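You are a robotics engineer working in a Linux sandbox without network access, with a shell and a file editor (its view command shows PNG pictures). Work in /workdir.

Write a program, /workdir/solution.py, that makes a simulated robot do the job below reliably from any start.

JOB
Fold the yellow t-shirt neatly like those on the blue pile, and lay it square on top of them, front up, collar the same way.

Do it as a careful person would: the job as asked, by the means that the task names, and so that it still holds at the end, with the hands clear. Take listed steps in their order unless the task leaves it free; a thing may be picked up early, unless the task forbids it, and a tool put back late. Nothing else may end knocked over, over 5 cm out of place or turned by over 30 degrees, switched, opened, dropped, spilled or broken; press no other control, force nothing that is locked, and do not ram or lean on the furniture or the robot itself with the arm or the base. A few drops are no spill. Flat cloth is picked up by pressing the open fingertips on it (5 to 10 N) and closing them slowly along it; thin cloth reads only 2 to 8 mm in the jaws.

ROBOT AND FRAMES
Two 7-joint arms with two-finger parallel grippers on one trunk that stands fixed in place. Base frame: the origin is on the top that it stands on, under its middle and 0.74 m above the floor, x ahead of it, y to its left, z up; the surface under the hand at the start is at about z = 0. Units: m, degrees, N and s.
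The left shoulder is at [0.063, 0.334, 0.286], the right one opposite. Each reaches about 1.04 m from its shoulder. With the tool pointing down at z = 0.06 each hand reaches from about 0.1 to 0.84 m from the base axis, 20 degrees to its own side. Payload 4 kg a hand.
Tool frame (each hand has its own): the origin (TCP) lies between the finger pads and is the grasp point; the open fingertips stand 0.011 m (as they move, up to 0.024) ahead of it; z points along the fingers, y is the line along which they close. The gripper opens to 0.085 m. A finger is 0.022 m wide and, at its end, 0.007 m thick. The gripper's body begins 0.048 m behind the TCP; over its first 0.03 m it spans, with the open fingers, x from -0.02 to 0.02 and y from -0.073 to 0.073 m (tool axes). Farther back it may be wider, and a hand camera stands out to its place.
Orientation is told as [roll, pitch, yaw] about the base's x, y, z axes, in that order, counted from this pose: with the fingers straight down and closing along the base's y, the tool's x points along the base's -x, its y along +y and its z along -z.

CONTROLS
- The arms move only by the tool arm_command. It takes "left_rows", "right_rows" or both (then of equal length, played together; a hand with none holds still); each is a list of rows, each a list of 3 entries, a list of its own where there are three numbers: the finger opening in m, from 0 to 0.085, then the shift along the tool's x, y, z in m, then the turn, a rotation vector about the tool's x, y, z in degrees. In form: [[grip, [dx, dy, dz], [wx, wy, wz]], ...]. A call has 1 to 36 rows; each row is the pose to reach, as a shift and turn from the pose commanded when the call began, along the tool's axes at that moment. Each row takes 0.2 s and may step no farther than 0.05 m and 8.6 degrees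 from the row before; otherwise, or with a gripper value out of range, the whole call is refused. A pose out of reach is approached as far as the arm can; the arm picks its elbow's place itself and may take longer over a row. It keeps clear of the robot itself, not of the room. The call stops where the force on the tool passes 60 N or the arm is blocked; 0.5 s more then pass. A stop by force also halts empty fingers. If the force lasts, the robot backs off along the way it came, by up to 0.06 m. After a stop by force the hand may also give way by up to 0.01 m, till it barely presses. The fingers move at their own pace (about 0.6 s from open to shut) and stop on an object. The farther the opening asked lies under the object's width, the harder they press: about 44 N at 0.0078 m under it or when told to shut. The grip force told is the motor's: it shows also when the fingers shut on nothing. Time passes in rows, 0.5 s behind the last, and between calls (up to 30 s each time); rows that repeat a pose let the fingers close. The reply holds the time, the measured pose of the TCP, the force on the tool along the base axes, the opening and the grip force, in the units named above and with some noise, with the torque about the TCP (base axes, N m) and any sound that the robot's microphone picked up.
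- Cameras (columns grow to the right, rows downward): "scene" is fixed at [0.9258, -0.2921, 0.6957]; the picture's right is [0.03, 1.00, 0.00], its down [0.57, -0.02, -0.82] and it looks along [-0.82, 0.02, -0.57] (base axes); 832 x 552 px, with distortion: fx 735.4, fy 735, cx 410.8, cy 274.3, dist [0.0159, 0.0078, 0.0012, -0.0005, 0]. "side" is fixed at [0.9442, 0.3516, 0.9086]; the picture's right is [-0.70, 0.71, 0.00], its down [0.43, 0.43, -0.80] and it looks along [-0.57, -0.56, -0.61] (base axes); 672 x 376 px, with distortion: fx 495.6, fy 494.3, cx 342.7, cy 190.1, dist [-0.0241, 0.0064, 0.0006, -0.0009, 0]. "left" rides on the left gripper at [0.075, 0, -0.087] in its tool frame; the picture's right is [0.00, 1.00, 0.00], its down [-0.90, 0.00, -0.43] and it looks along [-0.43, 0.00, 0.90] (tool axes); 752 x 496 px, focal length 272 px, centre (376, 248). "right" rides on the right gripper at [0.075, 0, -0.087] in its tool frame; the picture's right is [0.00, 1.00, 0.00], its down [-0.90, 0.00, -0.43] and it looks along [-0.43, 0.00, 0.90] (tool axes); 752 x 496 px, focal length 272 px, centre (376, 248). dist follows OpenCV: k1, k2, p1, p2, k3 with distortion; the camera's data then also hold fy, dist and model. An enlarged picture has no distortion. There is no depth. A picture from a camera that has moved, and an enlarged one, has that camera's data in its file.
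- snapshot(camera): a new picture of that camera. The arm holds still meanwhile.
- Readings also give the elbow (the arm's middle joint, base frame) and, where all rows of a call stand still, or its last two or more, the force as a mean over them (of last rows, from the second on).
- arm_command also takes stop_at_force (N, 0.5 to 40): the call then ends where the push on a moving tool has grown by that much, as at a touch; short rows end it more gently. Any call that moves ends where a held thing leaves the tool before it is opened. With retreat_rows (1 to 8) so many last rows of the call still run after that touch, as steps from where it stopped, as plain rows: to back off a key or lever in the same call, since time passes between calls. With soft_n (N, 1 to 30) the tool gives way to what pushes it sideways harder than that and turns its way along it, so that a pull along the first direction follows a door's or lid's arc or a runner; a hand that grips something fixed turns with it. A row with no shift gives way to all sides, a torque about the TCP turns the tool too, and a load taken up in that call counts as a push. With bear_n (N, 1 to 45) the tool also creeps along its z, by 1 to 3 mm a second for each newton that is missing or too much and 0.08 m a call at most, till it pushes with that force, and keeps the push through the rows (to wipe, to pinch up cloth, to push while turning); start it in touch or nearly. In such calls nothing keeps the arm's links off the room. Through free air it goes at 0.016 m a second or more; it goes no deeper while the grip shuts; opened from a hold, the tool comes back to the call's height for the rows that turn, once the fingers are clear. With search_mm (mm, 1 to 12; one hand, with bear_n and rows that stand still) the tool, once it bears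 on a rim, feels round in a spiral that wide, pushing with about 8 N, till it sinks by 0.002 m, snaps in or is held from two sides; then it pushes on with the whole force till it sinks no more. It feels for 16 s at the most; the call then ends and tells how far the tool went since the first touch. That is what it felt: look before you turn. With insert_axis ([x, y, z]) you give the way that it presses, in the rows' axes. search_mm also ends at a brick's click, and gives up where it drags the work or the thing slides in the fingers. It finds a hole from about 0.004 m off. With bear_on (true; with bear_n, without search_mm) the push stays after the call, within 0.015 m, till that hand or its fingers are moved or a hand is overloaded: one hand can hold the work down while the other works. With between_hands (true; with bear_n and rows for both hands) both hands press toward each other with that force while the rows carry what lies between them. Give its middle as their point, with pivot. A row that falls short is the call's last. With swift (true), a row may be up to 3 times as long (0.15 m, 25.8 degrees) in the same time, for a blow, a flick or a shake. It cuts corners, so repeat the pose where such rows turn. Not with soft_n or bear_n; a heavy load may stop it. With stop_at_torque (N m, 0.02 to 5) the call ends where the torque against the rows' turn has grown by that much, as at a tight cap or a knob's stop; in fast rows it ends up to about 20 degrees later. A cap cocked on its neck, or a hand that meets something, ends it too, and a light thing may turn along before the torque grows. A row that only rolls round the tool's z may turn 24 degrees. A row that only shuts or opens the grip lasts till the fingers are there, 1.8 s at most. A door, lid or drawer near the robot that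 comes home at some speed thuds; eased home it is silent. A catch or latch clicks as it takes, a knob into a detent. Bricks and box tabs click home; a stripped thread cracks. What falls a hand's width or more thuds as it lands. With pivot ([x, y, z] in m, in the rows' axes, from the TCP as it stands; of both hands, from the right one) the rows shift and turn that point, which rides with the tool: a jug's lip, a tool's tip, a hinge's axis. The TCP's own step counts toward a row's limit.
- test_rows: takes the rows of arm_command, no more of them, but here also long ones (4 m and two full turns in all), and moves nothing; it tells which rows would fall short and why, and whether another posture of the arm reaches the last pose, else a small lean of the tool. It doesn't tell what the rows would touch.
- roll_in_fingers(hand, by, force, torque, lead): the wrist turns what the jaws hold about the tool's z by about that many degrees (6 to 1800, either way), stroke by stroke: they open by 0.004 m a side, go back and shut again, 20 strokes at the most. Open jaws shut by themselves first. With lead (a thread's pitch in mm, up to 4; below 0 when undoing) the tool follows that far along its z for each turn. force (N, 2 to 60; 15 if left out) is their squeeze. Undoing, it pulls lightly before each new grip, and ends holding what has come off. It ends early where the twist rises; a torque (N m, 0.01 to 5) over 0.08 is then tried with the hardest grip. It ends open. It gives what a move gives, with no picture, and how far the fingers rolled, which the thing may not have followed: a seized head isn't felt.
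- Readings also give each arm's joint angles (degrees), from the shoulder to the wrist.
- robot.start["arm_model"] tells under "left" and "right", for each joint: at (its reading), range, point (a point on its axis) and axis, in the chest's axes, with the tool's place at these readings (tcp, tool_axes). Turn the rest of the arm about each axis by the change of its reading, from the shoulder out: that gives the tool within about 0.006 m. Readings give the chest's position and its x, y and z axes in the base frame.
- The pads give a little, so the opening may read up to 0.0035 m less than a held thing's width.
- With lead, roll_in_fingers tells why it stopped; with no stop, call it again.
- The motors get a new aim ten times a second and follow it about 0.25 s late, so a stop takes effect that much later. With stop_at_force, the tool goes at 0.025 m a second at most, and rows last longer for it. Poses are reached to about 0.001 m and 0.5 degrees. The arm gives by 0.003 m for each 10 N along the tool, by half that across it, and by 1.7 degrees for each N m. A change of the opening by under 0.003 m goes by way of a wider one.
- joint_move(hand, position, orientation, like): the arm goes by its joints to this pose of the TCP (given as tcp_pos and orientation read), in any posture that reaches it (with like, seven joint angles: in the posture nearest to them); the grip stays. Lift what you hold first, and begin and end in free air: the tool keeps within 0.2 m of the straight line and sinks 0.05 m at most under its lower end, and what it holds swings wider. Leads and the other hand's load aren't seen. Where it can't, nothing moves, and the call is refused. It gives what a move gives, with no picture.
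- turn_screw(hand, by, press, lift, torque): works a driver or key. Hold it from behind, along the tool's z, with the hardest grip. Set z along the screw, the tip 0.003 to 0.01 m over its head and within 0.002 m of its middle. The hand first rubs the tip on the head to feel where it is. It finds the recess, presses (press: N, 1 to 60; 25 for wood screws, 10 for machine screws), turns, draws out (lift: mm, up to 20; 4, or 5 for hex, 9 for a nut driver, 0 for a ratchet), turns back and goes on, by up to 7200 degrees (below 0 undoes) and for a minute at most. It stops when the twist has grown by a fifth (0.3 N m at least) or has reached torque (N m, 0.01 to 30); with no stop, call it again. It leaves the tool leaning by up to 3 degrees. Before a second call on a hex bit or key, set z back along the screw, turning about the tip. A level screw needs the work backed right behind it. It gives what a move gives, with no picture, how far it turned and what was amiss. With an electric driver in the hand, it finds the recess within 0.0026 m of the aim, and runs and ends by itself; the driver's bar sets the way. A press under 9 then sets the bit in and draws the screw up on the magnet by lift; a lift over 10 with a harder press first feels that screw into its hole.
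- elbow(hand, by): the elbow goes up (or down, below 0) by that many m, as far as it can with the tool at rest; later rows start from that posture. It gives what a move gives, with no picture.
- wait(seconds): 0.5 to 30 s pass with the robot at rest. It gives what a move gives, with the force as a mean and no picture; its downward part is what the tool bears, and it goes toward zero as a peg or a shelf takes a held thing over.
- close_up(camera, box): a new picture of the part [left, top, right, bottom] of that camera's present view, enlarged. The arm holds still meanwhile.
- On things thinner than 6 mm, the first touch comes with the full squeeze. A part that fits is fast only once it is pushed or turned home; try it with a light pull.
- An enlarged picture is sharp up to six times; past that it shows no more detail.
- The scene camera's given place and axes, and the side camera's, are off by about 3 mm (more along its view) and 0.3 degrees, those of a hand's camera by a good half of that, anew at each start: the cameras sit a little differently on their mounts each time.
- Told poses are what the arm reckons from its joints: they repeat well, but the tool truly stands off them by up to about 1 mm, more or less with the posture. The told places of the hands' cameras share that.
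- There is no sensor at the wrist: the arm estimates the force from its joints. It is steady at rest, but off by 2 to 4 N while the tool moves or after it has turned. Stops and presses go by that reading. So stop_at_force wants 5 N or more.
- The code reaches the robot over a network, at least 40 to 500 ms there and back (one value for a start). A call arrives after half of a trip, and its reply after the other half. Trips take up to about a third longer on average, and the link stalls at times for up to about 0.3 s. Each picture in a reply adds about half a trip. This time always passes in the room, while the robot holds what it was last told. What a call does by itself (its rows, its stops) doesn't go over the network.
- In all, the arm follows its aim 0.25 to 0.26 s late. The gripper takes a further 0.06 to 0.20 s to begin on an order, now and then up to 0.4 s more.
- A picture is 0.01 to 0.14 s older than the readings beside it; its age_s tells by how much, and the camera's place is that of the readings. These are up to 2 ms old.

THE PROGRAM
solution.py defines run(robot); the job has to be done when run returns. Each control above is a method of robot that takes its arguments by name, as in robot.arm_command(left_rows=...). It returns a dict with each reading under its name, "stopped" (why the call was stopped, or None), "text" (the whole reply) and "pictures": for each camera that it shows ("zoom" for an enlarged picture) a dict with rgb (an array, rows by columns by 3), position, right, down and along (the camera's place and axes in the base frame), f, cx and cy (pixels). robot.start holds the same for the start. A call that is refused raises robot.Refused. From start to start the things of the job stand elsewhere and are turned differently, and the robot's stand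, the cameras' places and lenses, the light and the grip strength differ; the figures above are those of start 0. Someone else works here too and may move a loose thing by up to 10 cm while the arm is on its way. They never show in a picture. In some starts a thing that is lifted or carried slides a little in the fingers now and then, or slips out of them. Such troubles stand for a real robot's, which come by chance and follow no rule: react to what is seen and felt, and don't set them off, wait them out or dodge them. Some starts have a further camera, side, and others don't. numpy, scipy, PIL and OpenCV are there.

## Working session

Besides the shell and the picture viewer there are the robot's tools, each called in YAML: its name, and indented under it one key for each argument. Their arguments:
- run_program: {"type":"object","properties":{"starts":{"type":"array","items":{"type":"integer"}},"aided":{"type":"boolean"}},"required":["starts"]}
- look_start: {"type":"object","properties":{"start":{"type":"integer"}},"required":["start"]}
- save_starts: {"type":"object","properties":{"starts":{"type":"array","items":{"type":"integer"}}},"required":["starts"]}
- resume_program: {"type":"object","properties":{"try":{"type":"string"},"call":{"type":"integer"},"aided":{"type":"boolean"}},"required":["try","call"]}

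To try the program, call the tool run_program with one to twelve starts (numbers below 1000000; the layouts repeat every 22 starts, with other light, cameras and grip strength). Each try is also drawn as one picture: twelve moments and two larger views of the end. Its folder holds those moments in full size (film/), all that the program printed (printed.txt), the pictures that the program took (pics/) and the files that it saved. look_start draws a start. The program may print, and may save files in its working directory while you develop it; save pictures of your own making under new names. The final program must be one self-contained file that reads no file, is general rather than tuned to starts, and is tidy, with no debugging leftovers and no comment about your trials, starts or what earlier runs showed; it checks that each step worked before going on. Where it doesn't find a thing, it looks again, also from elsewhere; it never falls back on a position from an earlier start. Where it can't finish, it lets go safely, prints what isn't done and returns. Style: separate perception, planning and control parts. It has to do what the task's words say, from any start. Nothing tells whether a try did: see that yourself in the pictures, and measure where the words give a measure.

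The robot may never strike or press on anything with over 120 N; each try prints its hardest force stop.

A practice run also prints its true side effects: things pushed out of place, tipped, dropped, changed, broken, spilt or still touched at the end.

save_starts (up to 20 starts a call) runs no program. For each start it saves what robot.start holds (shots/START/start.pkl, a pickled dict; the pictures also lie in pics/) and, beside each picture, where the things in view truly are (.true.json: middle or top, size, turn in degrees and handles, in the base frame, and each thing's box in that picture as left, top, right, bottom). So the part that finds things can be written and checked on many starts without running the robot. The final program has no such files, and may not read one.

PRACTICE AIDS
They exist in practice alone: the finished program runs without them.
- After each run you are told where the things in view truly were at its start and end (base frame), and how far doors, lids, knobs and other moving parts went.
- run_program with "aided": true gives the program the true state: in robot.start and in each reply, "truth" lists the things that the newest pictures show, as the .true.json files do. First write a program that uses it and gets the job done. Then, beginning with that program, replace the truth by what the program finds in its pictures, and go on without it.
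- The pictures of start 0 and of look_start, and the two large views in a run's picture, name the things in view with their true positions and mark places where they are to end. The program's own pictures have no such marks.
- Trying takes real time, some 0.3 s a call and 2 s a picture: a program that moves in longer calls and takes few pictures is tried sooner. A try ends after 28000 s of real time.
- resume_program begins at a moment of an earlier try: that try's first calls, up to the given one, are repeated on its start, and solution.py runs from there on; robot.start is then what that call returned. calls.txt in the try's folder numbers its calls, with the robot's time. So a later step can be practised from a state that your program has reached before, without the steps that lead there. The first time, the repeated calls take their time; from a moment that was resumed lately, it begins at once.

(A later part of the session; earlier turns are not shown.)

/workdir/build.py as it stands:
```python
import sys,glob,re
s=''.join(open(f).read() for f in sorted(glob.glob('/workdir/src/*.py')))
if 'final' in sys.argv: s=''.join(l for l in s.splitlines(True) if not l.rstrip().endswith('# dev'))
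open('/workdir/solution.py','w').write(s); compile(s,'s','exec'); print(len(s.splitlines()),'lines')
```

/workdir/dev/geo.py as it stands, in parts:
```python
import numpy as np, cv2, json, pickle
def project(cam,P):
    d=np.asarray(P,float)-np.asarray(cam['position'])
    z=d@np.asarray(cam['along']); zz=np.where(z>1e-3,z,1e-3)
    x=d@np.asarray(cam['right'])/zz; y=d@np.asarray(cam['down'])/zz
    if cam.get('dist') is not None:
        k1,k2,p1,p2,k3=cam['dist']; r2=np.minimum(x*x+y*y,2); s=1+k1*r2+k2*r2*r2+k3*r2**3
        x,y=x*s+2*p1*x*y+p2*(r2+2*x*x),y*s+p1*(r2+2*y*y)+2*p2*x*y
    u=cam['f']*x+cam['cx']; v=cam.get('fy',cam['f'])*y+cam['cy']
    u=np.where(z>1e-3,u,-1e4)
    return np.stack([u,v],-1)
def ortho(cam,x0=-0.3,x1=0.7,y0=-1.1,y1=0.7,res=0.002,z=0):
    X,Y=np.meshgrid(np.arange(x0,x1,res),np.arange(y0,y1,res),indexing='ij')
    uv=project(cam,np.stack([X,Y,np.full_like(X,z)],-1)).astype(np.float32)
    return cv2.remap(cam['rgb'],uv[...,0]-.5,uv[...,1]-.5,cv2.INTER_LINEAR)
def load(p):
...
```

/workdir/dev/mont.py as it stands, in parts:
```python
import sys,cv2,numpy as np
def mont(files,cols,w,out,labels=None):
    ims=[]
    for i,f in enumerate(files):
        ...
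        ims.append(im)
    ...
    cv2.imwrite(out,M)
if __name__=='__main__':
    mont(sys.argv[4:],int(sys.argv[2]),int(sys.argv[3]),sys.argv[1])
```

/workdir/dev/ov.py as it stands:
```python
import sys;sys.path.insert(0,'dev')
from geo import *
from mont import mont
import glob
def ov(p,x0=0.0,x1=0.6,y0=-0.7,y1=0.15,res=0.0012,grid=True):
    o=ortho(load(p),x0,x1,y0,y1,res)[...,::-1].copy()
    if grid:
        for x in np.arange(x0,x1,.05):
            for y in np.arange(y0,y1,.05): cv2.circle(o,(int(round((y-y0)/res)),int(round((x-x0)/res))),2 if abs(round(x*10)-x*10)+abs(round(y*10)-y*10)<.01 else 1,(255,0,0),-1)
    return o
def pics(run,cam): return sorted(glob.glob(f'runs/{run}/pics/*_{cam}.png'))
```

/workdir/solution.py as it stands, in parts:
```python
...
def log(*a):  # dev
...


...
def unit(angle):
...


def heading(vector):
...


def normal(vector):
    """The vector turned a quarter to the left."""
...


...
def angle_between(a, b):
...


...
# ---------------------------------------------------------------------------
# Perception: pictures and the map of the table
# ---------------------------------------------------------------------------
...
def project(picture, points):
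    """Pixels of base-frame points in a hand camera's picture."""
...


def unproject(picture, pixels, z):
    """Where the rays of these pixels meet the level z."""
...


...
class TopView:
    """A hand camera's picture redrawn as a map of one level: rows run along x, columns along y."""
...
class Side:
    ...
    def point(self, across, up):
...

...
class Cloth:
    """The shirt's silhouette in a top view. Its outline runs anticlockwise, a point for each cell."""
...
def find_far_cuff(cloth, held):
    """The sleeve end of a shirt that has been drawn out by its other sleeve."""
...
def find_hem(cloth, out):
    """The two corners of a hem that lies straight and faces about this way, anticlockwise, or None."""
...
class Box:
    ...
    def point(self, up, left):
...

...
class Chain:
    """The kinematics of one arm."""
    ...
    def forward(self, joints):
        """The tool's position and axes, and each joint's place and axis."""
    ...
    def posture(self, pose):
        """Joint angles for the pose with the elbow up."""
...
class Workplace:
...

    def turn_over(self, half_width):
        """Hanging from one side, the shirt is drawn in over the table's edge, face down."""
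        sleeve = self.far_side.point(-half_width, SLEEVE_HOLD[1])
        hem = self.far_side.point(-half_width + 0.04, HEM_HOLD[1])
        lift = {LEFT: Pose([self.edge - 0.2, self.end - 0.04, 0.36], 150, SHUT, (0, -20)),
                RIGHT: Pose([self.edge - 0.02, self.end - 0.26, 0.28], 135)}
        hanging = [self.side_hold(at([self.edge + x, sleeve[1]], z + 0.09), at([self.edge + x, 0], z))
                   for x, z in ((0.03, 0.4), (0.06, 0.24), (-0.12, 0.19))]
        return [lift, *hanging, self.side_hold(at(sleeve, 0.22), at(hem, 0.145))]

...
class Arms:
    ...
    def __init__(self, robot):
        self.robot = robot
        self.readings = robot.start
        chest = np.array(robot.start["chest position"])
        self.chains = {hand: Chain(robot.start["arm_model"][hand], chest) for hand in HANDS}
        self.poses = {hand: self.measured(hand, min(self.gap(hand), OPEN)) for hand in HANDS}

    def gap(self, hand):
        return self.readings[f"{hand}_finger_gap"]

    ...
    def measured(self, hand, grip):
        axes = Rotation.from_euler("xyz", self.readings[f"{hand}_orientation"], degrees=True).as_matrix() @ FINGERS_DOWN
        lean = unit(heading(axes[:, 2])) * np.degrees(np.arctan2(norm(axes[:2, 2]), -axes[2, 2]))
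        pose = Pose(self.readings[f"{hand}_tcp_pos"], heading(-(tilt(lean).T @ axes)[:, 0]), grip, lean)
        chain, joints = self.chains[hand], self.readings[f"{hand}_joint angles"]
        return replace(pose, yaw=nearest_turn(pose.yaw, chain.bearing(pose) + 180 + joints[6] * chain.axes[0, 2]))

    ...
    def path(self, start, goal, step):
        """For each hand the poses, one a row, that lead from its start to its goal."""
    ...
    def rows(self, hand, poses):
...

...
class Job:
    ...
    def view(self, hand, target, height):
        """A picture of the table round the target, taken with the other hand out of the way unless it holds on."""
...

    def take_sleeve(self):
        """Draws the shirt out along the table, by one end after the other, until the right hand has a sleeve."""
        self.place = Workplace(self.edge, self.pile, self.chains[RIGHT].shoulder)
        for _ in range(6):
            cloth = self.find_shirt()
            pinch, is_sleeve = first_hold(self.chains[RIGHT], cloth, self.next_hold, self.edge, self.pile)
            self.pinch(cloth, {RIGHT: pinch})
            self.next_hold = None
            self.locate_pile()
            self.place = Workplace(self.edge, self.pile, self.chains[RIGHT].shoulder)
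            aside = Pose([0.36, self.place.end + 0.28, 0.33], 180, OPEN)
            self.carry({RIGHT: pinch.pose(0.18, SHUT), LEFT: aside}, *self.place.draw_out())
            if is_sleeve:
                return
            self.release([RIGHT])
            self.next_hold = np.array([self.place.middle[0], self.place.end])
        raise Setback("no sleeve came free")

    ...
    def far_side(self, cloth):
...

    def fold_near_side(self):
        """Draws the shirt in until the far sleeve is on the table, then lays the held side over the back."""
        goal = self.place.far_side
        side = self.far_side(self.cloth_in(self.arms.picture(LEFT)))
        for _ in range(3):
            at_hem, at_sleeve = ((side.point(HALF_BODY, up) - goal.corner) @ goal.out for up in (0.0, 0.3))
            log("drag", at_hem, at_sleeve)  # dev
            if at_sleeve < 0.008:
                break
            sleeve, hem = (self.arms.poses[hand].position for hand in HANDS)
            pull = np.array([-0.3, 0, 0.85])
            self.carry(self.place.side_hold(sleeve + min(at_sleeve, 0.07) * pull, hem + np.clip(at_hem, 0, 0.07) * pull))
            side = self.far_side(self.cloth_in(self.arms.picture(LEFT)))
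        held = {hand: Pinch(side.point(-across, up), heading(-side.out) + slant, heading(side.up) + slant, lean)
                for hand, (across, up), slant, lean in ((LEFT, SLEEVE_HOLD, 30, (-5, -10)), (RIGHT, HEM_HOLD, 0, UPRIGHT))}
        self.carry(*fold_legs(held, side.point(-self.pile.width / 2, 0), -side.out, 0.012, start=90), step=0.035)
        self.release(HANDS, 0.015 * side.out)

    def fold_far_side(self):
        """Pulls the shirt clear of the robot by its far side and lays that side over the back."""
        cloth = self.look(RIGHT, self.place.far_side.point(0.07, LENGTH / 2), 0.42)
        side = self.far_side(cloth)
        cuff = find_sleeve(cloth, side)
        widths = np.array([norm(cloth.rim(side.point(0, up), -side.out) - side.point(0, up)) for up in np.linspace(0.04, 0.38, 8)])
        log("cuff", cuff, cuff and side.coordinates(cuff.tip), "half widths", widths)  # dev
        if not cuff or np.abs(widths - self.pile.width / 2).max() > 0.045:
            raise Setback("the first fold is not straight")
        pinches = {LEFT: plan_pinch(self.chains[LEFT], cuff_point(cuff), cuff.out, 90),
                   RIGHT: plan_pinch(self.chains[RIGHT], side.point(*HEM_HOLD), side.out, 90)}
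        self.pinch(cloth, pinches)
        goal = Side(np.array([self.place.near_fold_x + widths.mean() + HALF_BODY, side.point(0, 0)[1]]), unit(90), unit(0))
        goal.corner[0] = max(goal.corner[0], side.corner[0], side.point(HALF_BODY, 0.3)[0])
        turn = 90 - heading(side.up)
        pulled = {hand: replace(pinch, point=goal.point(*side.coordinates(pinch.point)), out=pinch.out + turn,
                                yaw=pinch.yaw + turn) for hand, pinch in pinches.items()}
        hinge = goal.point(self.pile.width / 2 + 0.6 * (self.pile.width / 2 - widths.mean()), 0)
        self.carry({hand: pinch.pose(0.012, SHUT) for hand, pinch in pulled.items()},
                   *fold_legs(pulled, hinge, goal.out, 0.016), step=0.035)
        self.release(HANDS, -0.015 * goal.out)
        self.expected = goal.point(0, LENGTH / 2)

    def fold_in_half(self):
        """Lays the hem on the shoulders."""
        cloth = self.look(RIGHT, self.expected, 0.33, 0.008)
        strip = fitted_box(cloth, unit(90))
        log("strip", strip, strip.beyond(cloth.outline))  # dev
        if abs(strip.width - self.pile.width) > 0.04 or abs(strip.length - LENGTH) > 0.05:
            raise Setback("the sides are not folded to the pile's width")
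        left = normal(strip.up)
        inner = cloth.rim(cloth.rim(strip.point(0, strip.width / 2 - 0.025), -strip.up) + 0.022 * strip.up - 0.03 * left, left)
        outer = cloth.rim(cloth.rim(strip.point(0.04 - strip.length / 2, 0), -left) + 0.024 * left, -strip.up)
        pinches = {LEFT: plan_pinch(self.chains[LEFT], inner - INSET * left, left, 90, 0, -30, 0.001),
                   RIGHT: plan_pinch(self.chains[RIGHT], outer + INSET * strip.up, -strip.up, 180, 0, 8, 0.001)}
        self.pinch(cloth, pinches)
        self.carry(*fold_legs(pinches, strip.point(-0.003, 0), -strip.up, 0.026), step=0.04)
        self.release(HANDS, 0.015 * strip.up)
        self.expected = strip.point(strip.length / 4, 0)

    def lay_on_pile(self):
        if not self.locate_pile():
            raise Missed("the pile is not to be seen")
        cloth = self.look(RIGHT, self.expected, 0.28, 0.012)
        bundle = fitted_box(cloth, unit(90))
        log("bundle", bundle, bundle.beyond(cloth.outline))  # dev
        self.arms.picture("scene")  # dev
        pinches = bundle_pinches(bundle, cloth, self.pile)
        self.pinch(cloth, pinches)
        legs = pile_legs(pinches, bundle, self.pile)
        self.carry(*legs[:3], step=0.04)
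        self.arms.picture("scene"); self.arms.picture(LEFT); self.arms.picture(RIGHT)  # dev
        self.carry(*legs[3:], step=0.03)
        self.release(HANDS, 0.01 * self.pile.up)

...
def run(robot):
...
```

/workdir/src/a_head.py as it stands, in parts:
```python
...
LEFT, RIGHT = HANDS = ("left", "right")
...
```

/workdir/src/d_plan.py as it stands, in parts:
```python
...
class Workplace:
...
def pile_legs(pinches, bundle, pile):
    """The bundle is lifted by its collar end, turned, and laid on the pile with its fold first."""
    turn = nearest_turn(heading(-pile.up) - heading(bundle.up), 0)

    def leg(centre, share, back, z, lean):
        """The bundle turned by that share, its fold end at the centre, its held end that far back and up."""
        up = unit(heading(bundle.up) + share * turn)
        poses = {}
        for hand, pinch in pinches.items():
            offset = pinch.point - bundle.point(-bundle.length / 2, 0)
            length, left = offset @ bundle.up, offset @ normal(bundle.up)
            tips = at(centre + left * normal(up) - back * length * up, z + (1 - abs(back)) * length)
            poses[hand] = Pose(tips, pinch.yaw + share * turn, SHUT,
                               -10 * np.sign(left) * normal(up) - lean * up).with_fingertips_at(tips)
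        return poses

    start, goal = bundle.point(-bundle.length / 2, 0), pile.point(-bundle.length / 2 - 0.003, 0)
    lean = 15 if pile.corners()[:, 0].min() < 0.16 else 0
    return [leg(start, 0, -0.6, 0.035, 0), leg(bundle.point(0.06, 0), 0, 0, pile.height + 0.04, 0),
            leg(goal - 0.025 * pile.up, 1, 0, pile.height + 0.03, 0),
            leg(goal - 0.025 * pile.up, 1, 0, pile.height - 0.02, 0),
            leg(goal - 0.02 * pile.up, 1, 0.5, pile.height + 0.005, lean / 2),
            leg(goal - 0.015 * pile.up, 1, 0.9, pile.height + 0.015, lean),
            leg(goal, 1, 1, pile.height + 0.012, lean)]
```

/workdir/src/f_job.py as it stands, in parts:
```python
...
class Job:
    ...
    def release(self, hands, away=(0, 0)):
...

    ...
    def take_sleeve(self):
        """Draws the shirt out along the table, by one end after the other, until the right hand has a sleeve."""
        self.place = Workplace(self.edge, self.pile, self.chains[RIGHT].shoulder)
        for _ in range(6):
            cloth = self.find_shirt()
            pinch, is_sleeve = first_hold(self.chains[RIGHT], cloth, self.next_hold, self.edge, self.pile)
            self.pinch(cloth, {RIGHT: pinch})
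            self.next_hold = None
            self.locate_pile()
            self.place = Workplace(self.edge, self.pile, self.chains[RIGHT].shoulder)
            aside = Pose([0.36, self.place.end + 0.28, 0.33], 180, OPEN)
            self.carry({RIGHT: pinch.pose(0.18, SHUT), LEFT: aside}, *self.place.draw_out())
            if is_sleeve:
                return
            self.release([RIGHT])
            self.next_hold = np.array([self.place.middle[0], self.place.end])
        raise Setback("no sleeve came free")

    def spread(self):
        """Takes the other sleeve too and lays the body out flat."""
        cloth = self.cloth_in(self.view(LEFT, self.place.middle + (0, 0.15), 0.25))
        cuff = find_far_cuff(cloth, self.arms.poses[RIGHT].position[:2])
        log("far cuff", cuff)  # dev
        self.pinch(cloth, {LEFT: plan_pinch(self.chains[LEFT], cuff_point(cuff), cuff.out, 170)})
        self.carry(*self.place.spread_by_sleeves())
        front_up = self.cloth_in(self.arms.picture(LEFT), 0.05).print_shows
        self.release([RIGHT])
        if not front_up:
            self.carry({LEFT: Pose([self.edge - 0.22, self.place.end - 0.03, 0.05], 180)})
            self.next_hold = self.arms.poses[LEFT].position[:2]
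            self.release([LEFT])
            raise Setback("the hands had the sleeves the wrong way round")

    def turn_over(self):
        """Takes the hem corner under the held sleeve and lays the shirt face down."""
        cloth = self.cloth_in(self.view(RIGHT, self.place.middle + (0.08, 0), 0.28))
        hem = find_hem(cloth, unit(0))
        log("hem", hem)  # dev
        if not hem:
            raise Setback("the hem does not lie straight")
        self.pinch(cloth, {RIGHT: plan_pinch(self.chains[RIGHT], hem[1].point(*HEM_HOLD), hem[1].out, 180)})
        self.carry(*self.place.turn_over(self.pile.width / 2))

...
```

```bash
cd /workdir; cat > dev/mock.py <<'E'
"""Kinematic stand-in for the robot with scripted cloth pictures, to catch coding errors offline."""
import pickle, json, sys, traceback, os, cv2
import numpy as np
from scipy.spatial.transform import Rotation
sys.path.insert(0,'/workdir'); sys.path.insert(0,'/workdir/dev')
import solution as S
from ov import pics, load
DOWN=np.diag([-1.,1,-1])
class Refused(Exception): pass
HALF=[(.16,0),(.16,.245),(.197,.252),(.245,.335),(.15,.405),(.055,.445),(.03,.432)]
SHIRT=np.array(HALF+[(-a,b) for a,b in HALF[::-1]])
LAY={0:(.52,.125),1:(.47,.125),3:(.47,.275),4:(.42,.075),6:(.52,.025),7:(.52,.325),9:(.47,.275),16:(.42,.125),17:(.42,.175),18:(.47,.275),20:(.47,.025),21:(.47,.225)}
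def place(poly,o,ang):
    u=S.unit(ang); return np.array(o)+np.outer(np.array(poly)[:,1],u)-np.outer(np.array(poly)[:,0],S.normal(u))
def rect(w,a,b): return [(-w,a),(w,a),(w,b-.012),(.055,b),(.03,b-.012),(-.03,b-.012),(-.055,b),(-w,b-.012)]
class Mock:
    Refused=Refused
    def __init__(s,n):
        s.n=n; s.E,s.Yp=LAY[n]; s.start=pickle.load(open(f'shots/{n}/start.pkl','rb'))
        s.real={h:[load(p) for p in pics(f'006_start{n}',h)] for h in S.HANDS}
        s.st=dict(s.start); s.t=0; s.count={}; s.worst={}
        s.p={h:np.array(s.start[h+'_tcp_pos']) for h in S.HANDS}
        s.R={h:Rotation.from_euler('xyz',s.start[h+'_orientation'],degrees=True).as_matrix()@DOWN for h in S.HANDS}
        s.g={h:.085 for h in S.HANDS}
        s.C={h:S.Chain(s.start['arm_model'][h],np.array(s.start['chest position'])) for h in S.HANDS}
        s.q={h:s.ik(h)[0] for h in S.HANDS}
    def reply(s,note=''):
        r=dict(s.st); r['clock']=s.t; r['text']=note
        for h in s.p:
            r[h+'_tcp_pos']=s.p[h].tolist(); r[h+'_orientation']=Rotation.from_matrix(s.R[h]@DOWN).as_euler('xyz',degrees=True).tolist(); r[h+'_finger_gap']=max(s.g[h],.008)
            r[h+'_joint angles']=s.q[h].tolist()
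        return r
    def ik(s,h):
        class P: position=s.p[h]; axes=s.R[h]
        return s.C[h].posture(P), s.C[h].residual
    def spheres(s,h):
        p,R,pts,_=s.C[h].forward(s.q[h]); sh=s.C[h].shoulder
        seg=[(sh*[1,1,0],sh,.046),(sh,pts[3],.045),(pts[3],pts[5],.042),(pts[5],p-.1*R[:,2],.042),(p-.07*R[:,2]+.045*R[:,1],p-.07*R[:,2]-.045*R[:,1],.022),(p+R@[.075,-.012,-.095],p+R@[.075,.012,-.095],.02),(p+R@[.055,-.025,-.2],p+R@[.055,.025,-.2],.022)]
        return np.array([[*(a+t*(b-a)),r] for a,b,r in seg for t in np.linspace(0,1,12)])
    def stage(s):
        f=sys._getframe(); out=None
        while f:
            if f.f_code.co_name in STAGES: out=f.f_code.co_name; s.job=f.f_locals['self']
            f=f.f_back
        return out
    def note(s,k,v):
        k=(s.stage(),k); s.worst[k]=min(s.worst.get(k,9),v)
    def arm_command(s,left_rows=None,right_rows=None,swift=False,**k):
        note=''; rows={h:r for h,r in (('left',left_rows),('right',right_rows)) if r}
        p0,R0=dict(s.p),dict(s.R); n=len(left_rows or right_rows); assert n<=36 and all(len(r)==n for r in rows.values())
        for i in range(n):
            for h in rows:
                g,d,w=rows[h][i]; assert 0<=g<=.085
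                p=p0[h]+R0[h]@d; R=R0[h]@Rotation.from_rotvec(w,degrees=True).as_matrix()
                m=3 if swift else 1
                if np.linalg.norm(p-s.p[h])>.05*m or S.angle_between(R,s.R[h])>8.6*m: raise Refused(f'{h} row {i} {np.linalg.norm(p-s.p[h])} {S.angle_between(R,s.R[h])}')
                s.p[h],s.R[h],s.g[h]=p,R,g
                q,e=s.ik(h)
                if e>.002 or abs(q[6]-s.q[h][6])>90: print(f'  {s.n} {s.stage()} IK {h} row {i} {np.round(p,2)} {np.round(q)} {e:.3f}')
                s.q[h]=q
            A,B=s.spheres('left'),s.spheres('right'); AB=np.r_[A[12:],B[12:]]
            s.note('arms',(np.linalg.norm(A[:,None,:3]-B[None,:,:3],axis=2)-A[:,None,3]-B[None,:,3]).min())
            s.note('pole',(np.linalg.norm(AB[:,:2],axis=1)-AB[:,3]).min()-.015)
            s.note('bracket',(np.linalg.norm(AB[:,:3]-np.clip(AB[:,:3],[-.05,-.03,0],[.075,.03,.09]),axis=1)-AB[:,3]).min())
            s.note('table',(AB[:,2]-AB[:,3]).min())
        s.t+=.2*n+.7
        return s.reply(note)
    def joint_move(s,hand,position,orientation,like=None):
        s.p[hand]=np.array(position); s.R[hand]=Rotation.from_euler('xyz',orientation,degrees=True).as_matrix()@DOWN; s.t+=8; s.q[hand]=s.ik(hand)[0]
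        return s.reply()
    def elbow(s,hand,by): return s.reply()
    def snapshot(s,camera):
        s.t+=.3; r=s.reply(); st=s.stage()
        if camera not in S.HANDS: return r
        s.count[st]=c=s.count.get(st,0)+1
        if st=='take_sleeve' and camera=='right': r['pictures']={camera:s.real['right'][-1]}; return r
        p,R=s.p[camera],s.R[camera]
        pic=dict(position=p+R@[.075,0,-.087],right=R@[0,1,0],down=R@[-.902,0,-.431],along=R@[-.431,0,.902],f=272,cx=376,cy=248)
        im=np.full((496,752,3),150,np.uint8)
        v,u=np.indices((496,752)); g=S.unproject(pic,np.c_[u.ravel(),v.ravel()],0).reshape(496,752,2); im[g[...,0]<s.E]=205
        def draw(P,z,col):
            P=np.concatenate([np.linspace(a,b,8) for a,b in zip(P,np.roll(P,-1,0))])
            cv2.fillPoly(im,[np.int32(np.clip(S.project(pic,np.c_[P,np.full(len(P),z)]),-2e4,2e4)*16)],col,shift=4)
        draw(place(rect(.0925,-.1145,.1145),(s.E-.18,s.Yp),181),.032,(55,70,120))
        Y=(205,160,55); w=s.job.place; kite=[(0,.22),(.03,.29),(0,.32),(-.03,.29)]
        if st=='spread' and c<3: P=SHIRT.copy(); P[:,1]=np.clip(P[:,1],.17,.37); draw(place(P,(w.middle[0]+.28,w.end-.33),180),.004,Y)
        elif st in('spread','turn_over'): o=(s.E-.05,w.middle[1]); draw(place(SHIRT,o,175),.004,Y); draw(place(kite,o,175),.004,(200,60,50))
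        elif st in('fold_near_side','fold_far_side'):
            P=SHIRT.copy(); P[:,0]=np.maximum(P[:,0],-.09)
            draw(place(P,w.far_side.point(.03 if (c,st)==(1,'fold_near_side') else 0,0),S.heading(w.far_side.up)),.004,Y)
        elif st=='fold_in_half':
            if c==1: s.o=s.job.expected-(0,.2225)
            draw(place(rect(.095,0,.445),s.o,90),.008,Y)
        elif st=='lay_on_pile': draw(place(rect(.095,.22,.445),s.o,90),.012,Y)
        elif st=='check': o=(s.E-.18+.33,s.Yp); draw(place(rect(.095,.22,.445),o,180),.052,Y); draw(place(kite,o,180),.052,(200,60,50))
        pic['rgb']=im; r['pictures']={camera:pic}
        if s.save: cv2.imwrite(f'/tmp/mk/{s.t:06.1f}_{st}.png',im[...,::-1])
        return r
STAGES='survey take_sleeve spread turn_over fold_near_side fold_far_side fold_in_half lay_on_pile check let_go'.split()
if __name__=='__main__':
    os.system('rm -rf /tmp/mk log.txt; mkdir -p /tmp/mk')
    for n in [int(a) for a in sys.argv[1:]] or LAY:
        m=Mock(n); m.save=len(sys.argv)==2; S.run(m)
        print(n,'t=%.0f'%m.t,{k:round(v,3) for k,v in m.worst.items() if v<.03})
E
python3 dev/mock.py 4; grep -vE "^    [lr] " log.txt | cut -c1-260
```

```text
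4 t=124 {('fold_in_half', 'arms'): 0.028, ('lay_on_pile', 'arms'): -0.003}
variant (0.05, 0.017, 12, 0.002)
===== survey
[survey/swing swing] t=8.0 wall=0
[survey/swing swing] t=16.0 wall=0
[survey/view rows 5] t=18.3 wall=1
[survey/view rows 3] t=19.9 wall=1
edge [0.41600000000000004, 0.42, 0.42, 0.422, 0.41800000000000004] pile Box(centre=array([0.239, 0.076]), up=array([-1.   , -0.016]), length=0.2329046665778883, width=0.19002961568137292, height=0.04544935317871152)
===== take_sleeve
[take_sleeve/find_shirt/view rows 3] t=21.5 wall=1
[take_sleeve/find_shirt/look/view rows 4] t=23.3 wall=1
cuff Cuff(tip=array([ 0.294, -0.362]), along=array([0.743, 0.669]), out=array([ 0.669, -0.743]), score=-0.15189431566714137)
pinch {'right': Pinch(point=array([ 0.3  , -0.338]), out=-47.978378206334554, yaw=222.02162179366542, lean=array([-2.6  , -2.343]), level=0.0, opening=0.04)}
[take_sleeve/pinch rows 6] t=25.5 wall=1
    changed 0.0 seen 1.0
[take_sleeve/pinch rows 6] t=27.7 wall=1
[take_sleeve/locate_pile/view rows 3] t=29.0 wall=1
pile Box(centre=array([0.24 , 0.075]), up=array([-1.   , -0.019]), length=0.2342364846783029, width=0.19278670586789629, height=0.04544935317871152)
[take_sleeve/carry rows 36] t=37.2 wall=1
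===== spread
[spread/view rows 9] t=39.7 wall=1
far cuff Cuff(tip=array([ 0.197, -0.14 ]), along=array([0.992, 0.123]), out=array([-0.123,  0.992]), score=-inf)
pinch {'left': Pinch(point=array([ 0.218, -0.152]), out=97.06811825912781, yaw=187.0681182591278, lean=array([0., 0.]), level=0.0, opening=0.04)}
[spread/pinch rows 3] t=41.3 wall=1
    changed 0.0066 seen 0.968
[spread/pinch rows 6] t=43.5 wall=1
[spread/carry rows 22] t=48.6 wall=1
[spread/release rows 4] t=50.4 wall=2
===== turn_over
[turn_over/view rows 11] t=53.3 wall=2
hem [Side(corner=array([ 0.355, -0.49 ]), up=array([-0.996,  0.087]), out=array([-0.087, -0.996])), Side(corner=array([ 0.384, -0.173]), up=array([-0.996,  0.087]), out=array([0.087, 0.996]))]
pinch {'right': Pinch(point=array([ 0.363, -0.185]), out=84.99403397171959, yaw=174.9940339717196, lean=array([-0.,  0.]), level=0.0, opening=0.04)}
[turn_over/pinch rows 5] t=55.3 wall=2
    changed 0.0066 seen 0.9696
[turn_over/pinch rows 6] t=57.5 wall=2
[turn_over/carry rows 27] t=63.6 wall=2
===== fold_near_side
side Side(corner=array([ 0.43 , -0.439]), up=array([-0.199,  0.98 ]), out=array([0.98 , 0.199])) want Side(corner=array([ 0.401, -0.445]), up=array([-0.198,  0.98 ]), out=array([0.98 , 0.198]))
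drag 0.0295 0.0294
[fold_near_side/carry rows 1] t=64.8 wall=2
side Side(corner=array([ 0.401, -0.445]), up=array([-0.2 ,  0.98]), out=array([0.98, 0.2 ])) want Side(corner=array([ 0.401, -0.445]), up=array([-0.198,  0.98 ]), out=array([0.98 , 0.198]))
drag -0.0003 -0.0007
[fold_near_side/carry rows 11] t=68.0 wall=2
[fold_near_side/release rows 4] t=69.5 wall=2
===== fold_far_side
[fold_far_side/look/view rows 13] t=72.8 wall=2
side Side(corner=array([ 0.4  , -0.445]), up=array([-0.195,  0.981]), out=array([0.981, 0.195])) want Side(corner=array([ 0.401, -0.445]), up=array([-0.198,  0.98 ]), out=array([0.98 , 0.198]))
cuff Cuff(tip=array([ 0.416, -0.1  ]), along=array([-0.329, -0.944]), out=array([ 0.944, -0.329]), score=-inf) (0.24281582268937948, 0.33485759595594233) half widths [0.09  0.091 0.092 0.092 0.093 0.093 0.094 0.093]
pinch {'left': Pinch(point=array([ 0.396, -0.114]), out=-19.223882611850893, yaw=70.77611738814909, lean=array([0., 0.]), level=0.0, opening=0.04), 'right': Pinch(point=array([ 0.382, -0.428]), out=11.241662307608989, yaw=101.24166230760898, lean=array([-0.,  
[fold_far_side/pinch rows 14] t=76.6 wall=2
    changed 0.0049 seen 0.9856
[fold_far_side/pinch rows 6] t=78.8 wall=2
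[fold_far_side/carry rows 18] t=83.1 wall=2
[fold_far_side/release rows 4] t=84.6 wall=2
===== fold_in_half
[fold_in_half/look/view rows 11] t=87.5 wall=2
strip Box(centre=array([ 0.292, -0.258]), up=array([-0.004,  1.   ]), length=0.4389968773223899, width=0.19099864138627898, height=0.0) [ 0.006 -0.001 -0.001 -0.001]
pinch {'left': Pinch(point=array([ 0.21 , -0.455]), out=-179.78389532149632, yaw=90.21610467850368, lean=array([  0.113, -30.   ]), level=0.001, opening=0.04), 'right': Pinch(point=array([ 0.364, -0.463]), out=-89.7838953214963, yaw=180.2161046785037, lean=arr
[fold_in_half/pinch rows 13] t=91.1 wall=2
    changed 0.0 seen 1.0
[fold_in_half/pinch rows 6] t=93.3 wall=3
[fold_in_half/carry rows 24] t=98.8 wall=3
[fold_in_half/release rows 4] t=100.3 wall=3
===== lay_on_pile
[lay_on_pile/locate_pile/view rows 13] t=103.6 wall=3
pile Box(centre=array([0.241, 0.075]), up=array([-1.   , -0.019]), length=0.2335400470508887, width=0.19241131286804253, height=0.04544935317871152)
[lay_on_pile/look/view rows 4] t=105.4 wall=3
bundle Box(centre=array([ 0.291, -0.147]), up=array([-0.008,  1.   ]), length=0.2198477619216099, width=0.19299453388241716, height=0.0) [ 0.005  0.    -0.001 -0.001]
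pinch {'left': Pinch(point=array([ 0.218, -0.052]), out=90.43121808167672, yaw=180.43121808167672, lean=array([  8.09 , -11.939]), level=0.002, opening=0.05), 'right': Pinch(point=array([ 0.363, -0.051]), out=90.43121808167672, yaw=180.43121808167672, lean=arr
[lay_on_pile/pinch rows 8] t=108.3 wall=3
    changed 0.0 seen 1.0
[lay_on_pile/pinch rows 6] t=110.5 wall=3
[lay_on_pile/carry rows 20] t=115.2 wall=3
[lay_on_pile/carry rows 13] t=119.4 wall=3
[lay_on_pile/release rows 4] t=120.9 wall=3
===== check
[check/look/view rows 11] t=123.8 wall=3
result [-0.003 -0.006 -0.    -0.   ] Box(centre=array([0.243, 0.074]), up=array([-1.   ,  0.012]), length=0.21728556093335144, width=0.19065872269706474, height=0.0) True
```

```bash
cd /workdir; python3 dev/mock.py; cat > dev/t2.py <<'E'
import sys; sys.path.insert(0,'dev'); sys.path.insert(0,'.')
from ov import *
import solution as S
EE={0:(.52,.125),2:(.52,.125),3:(.47,.275),7:(.52,.325),11:(.52,.025),12:(.52,.075),13:(.47,.075),20:(.47,.025)}
for s,(E,Yp) in EE.items():
    l=[load(p) for p in pics(f'005_start{s}','left')]
    c=S.Cloth(S.TopView(l[2]),E); cu=S.find_far_cuff(c,np.array([E-.17,min(Yp-.12,.1)-.5]))
    k=S.Cloth(S.TopView(l[4],.05),E)
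    print(s,cu,k.print_shows,(k.view.red&k.mask).sum()*4e-6,(k.view.red).sum()*4e-6)
    if s>10: print('   ',S.find_hem(S.Cloth(S.TopView(load(pics(f'005_start{s}','right')[2])),E),S.unit(0)))
    else: k=S.Cloth(S.TopView(l[-1]),E); print('    back',(k.view.red&k.mask).sum()*4e-6)
E
python3 dev/t2.py
```

```text
0 t=121 {('lay_on_pile', 'arms'): -0.003}
1 t=121 {('lay_on_pile', 'arms'): -0.003}
3 t=126 {('lay_on_pile', 'arms'): -0.003}
4 t=124 {('fold_in_half', 'arms'): 0.028, ('lay_on_pile', 'arms'): -0.003}
6 t=122 {('lay_on_pile', 'arms'): -0.002}
7 t=126 {('lay_on_pile', 'arms'): -0.002}
9 t=125 {('lay_on_pile', 'arms'): -0.003}
  16 lay_on_pile IK left row 3 [ 0.22 -0.02  0.03] [  68.   34.    0.  133.  114.    3. -175.] 0.038
  16 lay_on_pile IK left row 4 [ 0.22 -0.02  0.03] [  68.   34.    0.  133.  111.    3. -175.] 0.021
  16 lay_on_pile IK left row 5 [ 0.22 -0.02  0.03] [  68.   34.    0.  133.  111.    3. -175.] 0.021
16 t=124 {('lay_on_pile', 'arms'): -0.004}
  17 lay_on_pile IK left row 3 [ 0.22 -0.01  0.03] [  68.   34.    0.  133.  114.    3. -175.] 0.038
  17 lay_on_pile IK left row 4 [ 0.22 -0.01  0.03] [  68.   34.    0.  133.  111.    3. -175.] 0.021
  17 lay_on_pile IK left row 5 [ 0.22 -0.01  0.03] [  68.   34.    0.  133.  111.    3. -175.] 0.021
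17 t=125 {('lay_on_pile', 'arms'): -0.004}
18 t=125 {('lay_on_pile', 'arms'): -0.003}
20 t=122 {('fold_near_side', 'arms'): 0.023, ('lay_on_pile', 'arms'): -0.004}
21 t=124 {('lay_on_pile', 'arms'): -0.003}
0 Cuff(tip=array([ 0.414, -0.088]), along=array([-0.988,  0.156]), out=array([0.156, 0.988]), score=-inf) True 0.00148 0.00148
    back 0.0
2 Cuff(tip=array([ 0.428, -0.102]), along=array([-0.981,  0.195]), out=array([0.195, 0.981]), score=-inf) False 0.0 0.0
    back 0.0
3 Cuff(tip=array([ 0.387, -0.002]), along=array([-0.977,  0.214]), out=array([0.214, 0.977]), score=-inf) False 0.0 0.0
    back 0.0
7 Cuff(tip=array([0.412, 0.008]), along=array([ 0.988, -0.151]), out=array([0.151, 0.988]), score=-inf) False 0.0 0.0
    back 0.0
11 Cuff(tip=array([ 0.454, -0.2  ]), along=array([-0.967,  0.256]), out=array([0.256, 0.967]), score=-inf) True 0.001196 0.001196
    [Side(corner=array([ 0.479, -0.553]), up=array([-0.997,  0.082]), out=array([-0.082, -0.997])), Side(corner=array([ 0.505, -0.237]), up=array([-0.997,  0.082]), out=array([0.082, 0.997]))]
12 Cuff(tip=array([ 0.439, -0.15 ]), along=array([-0.976,  0.219]), out=array([0.219, 0.976]), score=-inf) True 0.00108 0.00108
    [Side(corner=array([ 0.482, -0.507]), up=array([-0.998,  0.069]), out=array([-0.069, -0.998])), Side(corner=array([ 0.502, -0.191]), up=array([-0.998,  0.069]), out=array([0.069, 0.998]))]
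13 Cuff(tip=array([ 0.367, -0.142]), along=array([ 0.987, -0.163]), out=array([0.163, 0.987]), score=-inf) False 0.0 0.0
    [Side(corner=array([ 0.426, -0.496]), up=array([-1.,  0.]), out=array([-0., -1.])), Side(corner=array([ 0.425, -0.176]), up=array([-1.,  0.]), out=array([0., 1.]))]
20 Cuff(tip=array([ 0.374, -0.204]), along=array([-0.983,  0.185]), out=array([0.185, 0.983]), score=-inf) False 0.0 0.0
    [Side(corner=array([ 0.431, -0.557]), up=array([-0.998,  0.058]), out=array([-0.058, -0.998])), Side(corner=array([ 0.449, -0.24 ]), up=array([-0.998,  0.058]), out=array([0.058, 0.998]))]
```

```bash
cd /workdir; sed -i 's/^EE=/S.FINGERS_IN_PICTURE=np.array([[0,496],[0,440],[90,365],[165,355],[245,278],[292,278],[292,425],[460,425],[460,278],[507,278],[587,355],[662,365],[752,440],[752,496]])\nEE=/' dev/t2.py; python3 dev/t2.py | grep Cuff; python3 - <<'E'
import sys; sys.path.insert(0,'dev')
from ov import *
mont([pics(f'005_start{s}','left')[4] for s in (0,2,3,12)]+[pics(f'005_start{s}','side')[1] for s in (0,2,3,12) if pics(f'005_start{s}','side')],4,470,'dev/m.png')
E
```

```text
0 Cuff(tip=array([ 0.289, -0.047]), along=array([ 0.933, -0.359]), out=array([0.359, 0.933]), score=-0.42375577620331023) True 0.00148 0.00148
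2 Cuff(tip=array([ 0.265, -0.04 ]), along=array([ 0.938, -0.347]), out=array([0.347, 0.938]), score=0.592676738022037) False 0.0 0.0
3 Cuff(tip=array([0.261, 0.054]), along=array([0.996, 0.086]), out=array([-0.086,  0.996]), score=-inf) False 0.0 0.0
7 Cuff(tip=array([0.318, 0.064]), along=array([0.998, 0.07 ]), out=array([-0.07 ,  0.998]), score=-inf) False 0.0 0.0
11 Cuff(tip=array([ 0.301, -0.136]), along=array([0.994, 0.106]), out=array([-0.106,  0.994]), score=-inf) True 0.001196 0.001196
12 Cuff(tip=array([ 0.279, -0.089]), along=array([ 0.929, -0.37 ]), out=array([0.37 , 0.929]), score=0.29310445996469986) True 0.00108 0.00108
13 Cuff(tip=array([ 0.254, -0.084]), along=array([ 0.9  , -0.435]), out=array([0.435, 0.9  ]), score=0.3247487269432149) False 0.0 0.0
20 Cuff(tip=array([ 0.218, -0.14 ]), along=array([ 0.922, -0.386]), out=array([0.386, 0.922]), score=0.11776591385874868) False 0.0 0.0
```

View /workdir/dev/m.png

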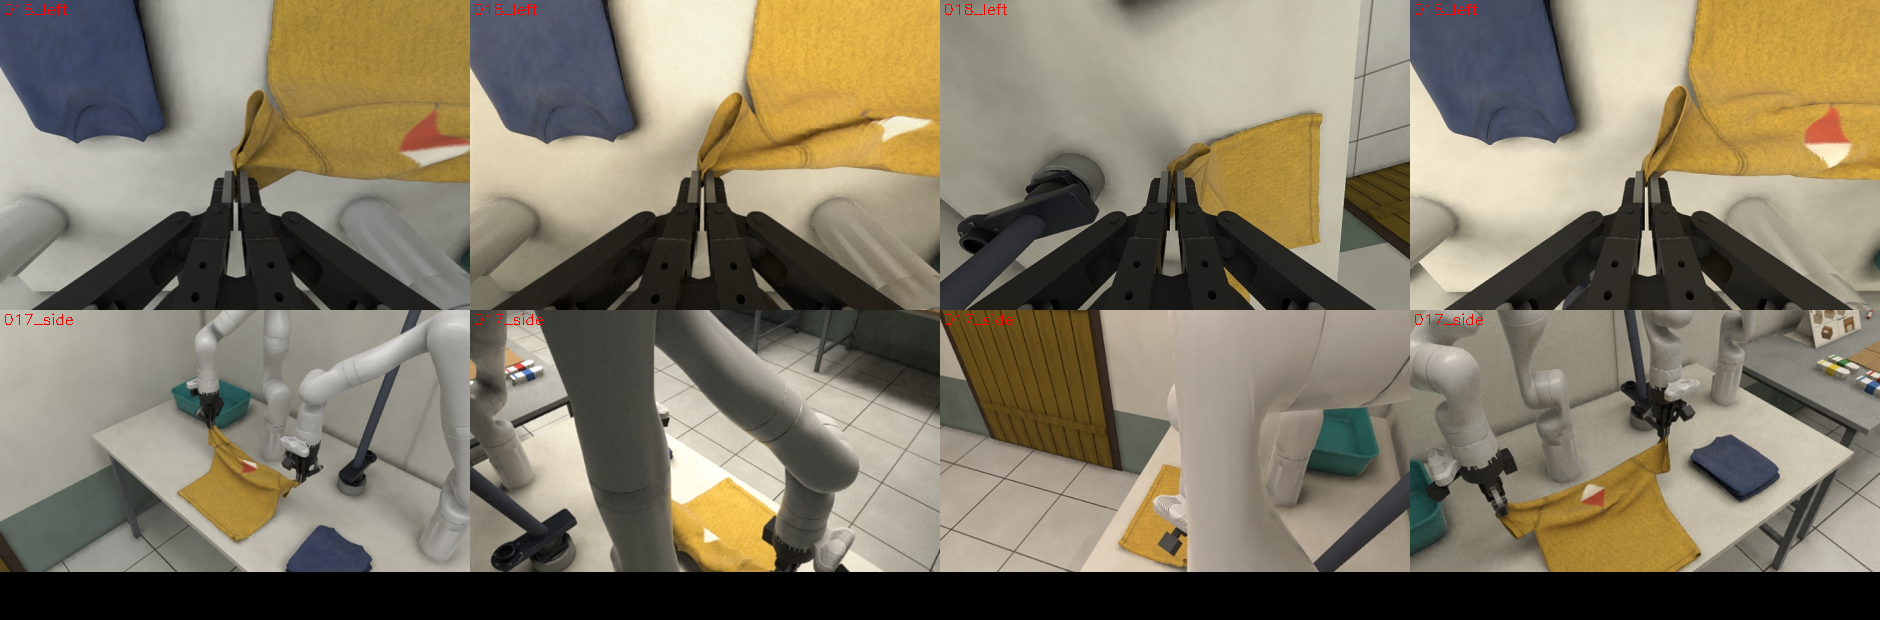

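```bash
cd /workdir; python3 - <<'E'
s=open('src/d_plan.py').read()
s=s.replace('''    return [leg(start, 0, -0.6, 0.035, 0), leg(bundle.point(0.06, 0), 0, 0, pile.height + 0.04, 0),
            leg(goal - 0.025 * pile.up, 1, 0, pile.height + 0.03, 0),
''','''    aloft = [leg(bundle.centre + share * (goal - 0.025 * pile.up - bundle.centre), share, 0, pile.height + 0.04, 0)
             for share in (0, 0.25, 0.5, 0.75, 1)]
    return [leg(start, 0, -0.6, 0.035, 0), *aloft,
''')
open('src/d_plan.py','w').write(s)
s=open('src/f_job.py').read()
i=s.index('        front_up = self'); j=s.index('    def turn_over')
s=s[:i]+'        self.release([RIGHT])\n\n'+s[j:]
open('src/f_job.py','w').write(s)
E
python3 build.py; python3 dev/mock.py 0 3 4 20; python3 - <<'E'
import pickle
print({n:int(abs(pickle.load(open(f'/workdir/shots/{n}/start.pkl','rb'))['right_tcp_pos'][0])*1000)%3 for n in range(22)})
E
```

```text
1138 lines
0 t=122 {('lay_on_pile', 'arms'): 0.021}
3 t=127 {('lay_on_pile', 'arms'): 0.021}
4 t=124 {('fold_in_half', 'arms'): 0.028, ('lay_on_pile', 'arms'): 0.018}
20 t=122 {('fold_near_side', 'arms'): 0.023, ('lay_on_pile', 'arms'): 0.009}
{0: 0, 1: 1, 2: 0, 3: 1, 4: 0, 5: 2, 6: 1, 7: 0, 8: 0, 9: 0, 10: 2, 11: 2, 12: 2, 13: 1, 14: 0, 15: 0, 16: 0, 17: 0, 18: 2, 19: 2, 20: 1, 21: 2}
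```

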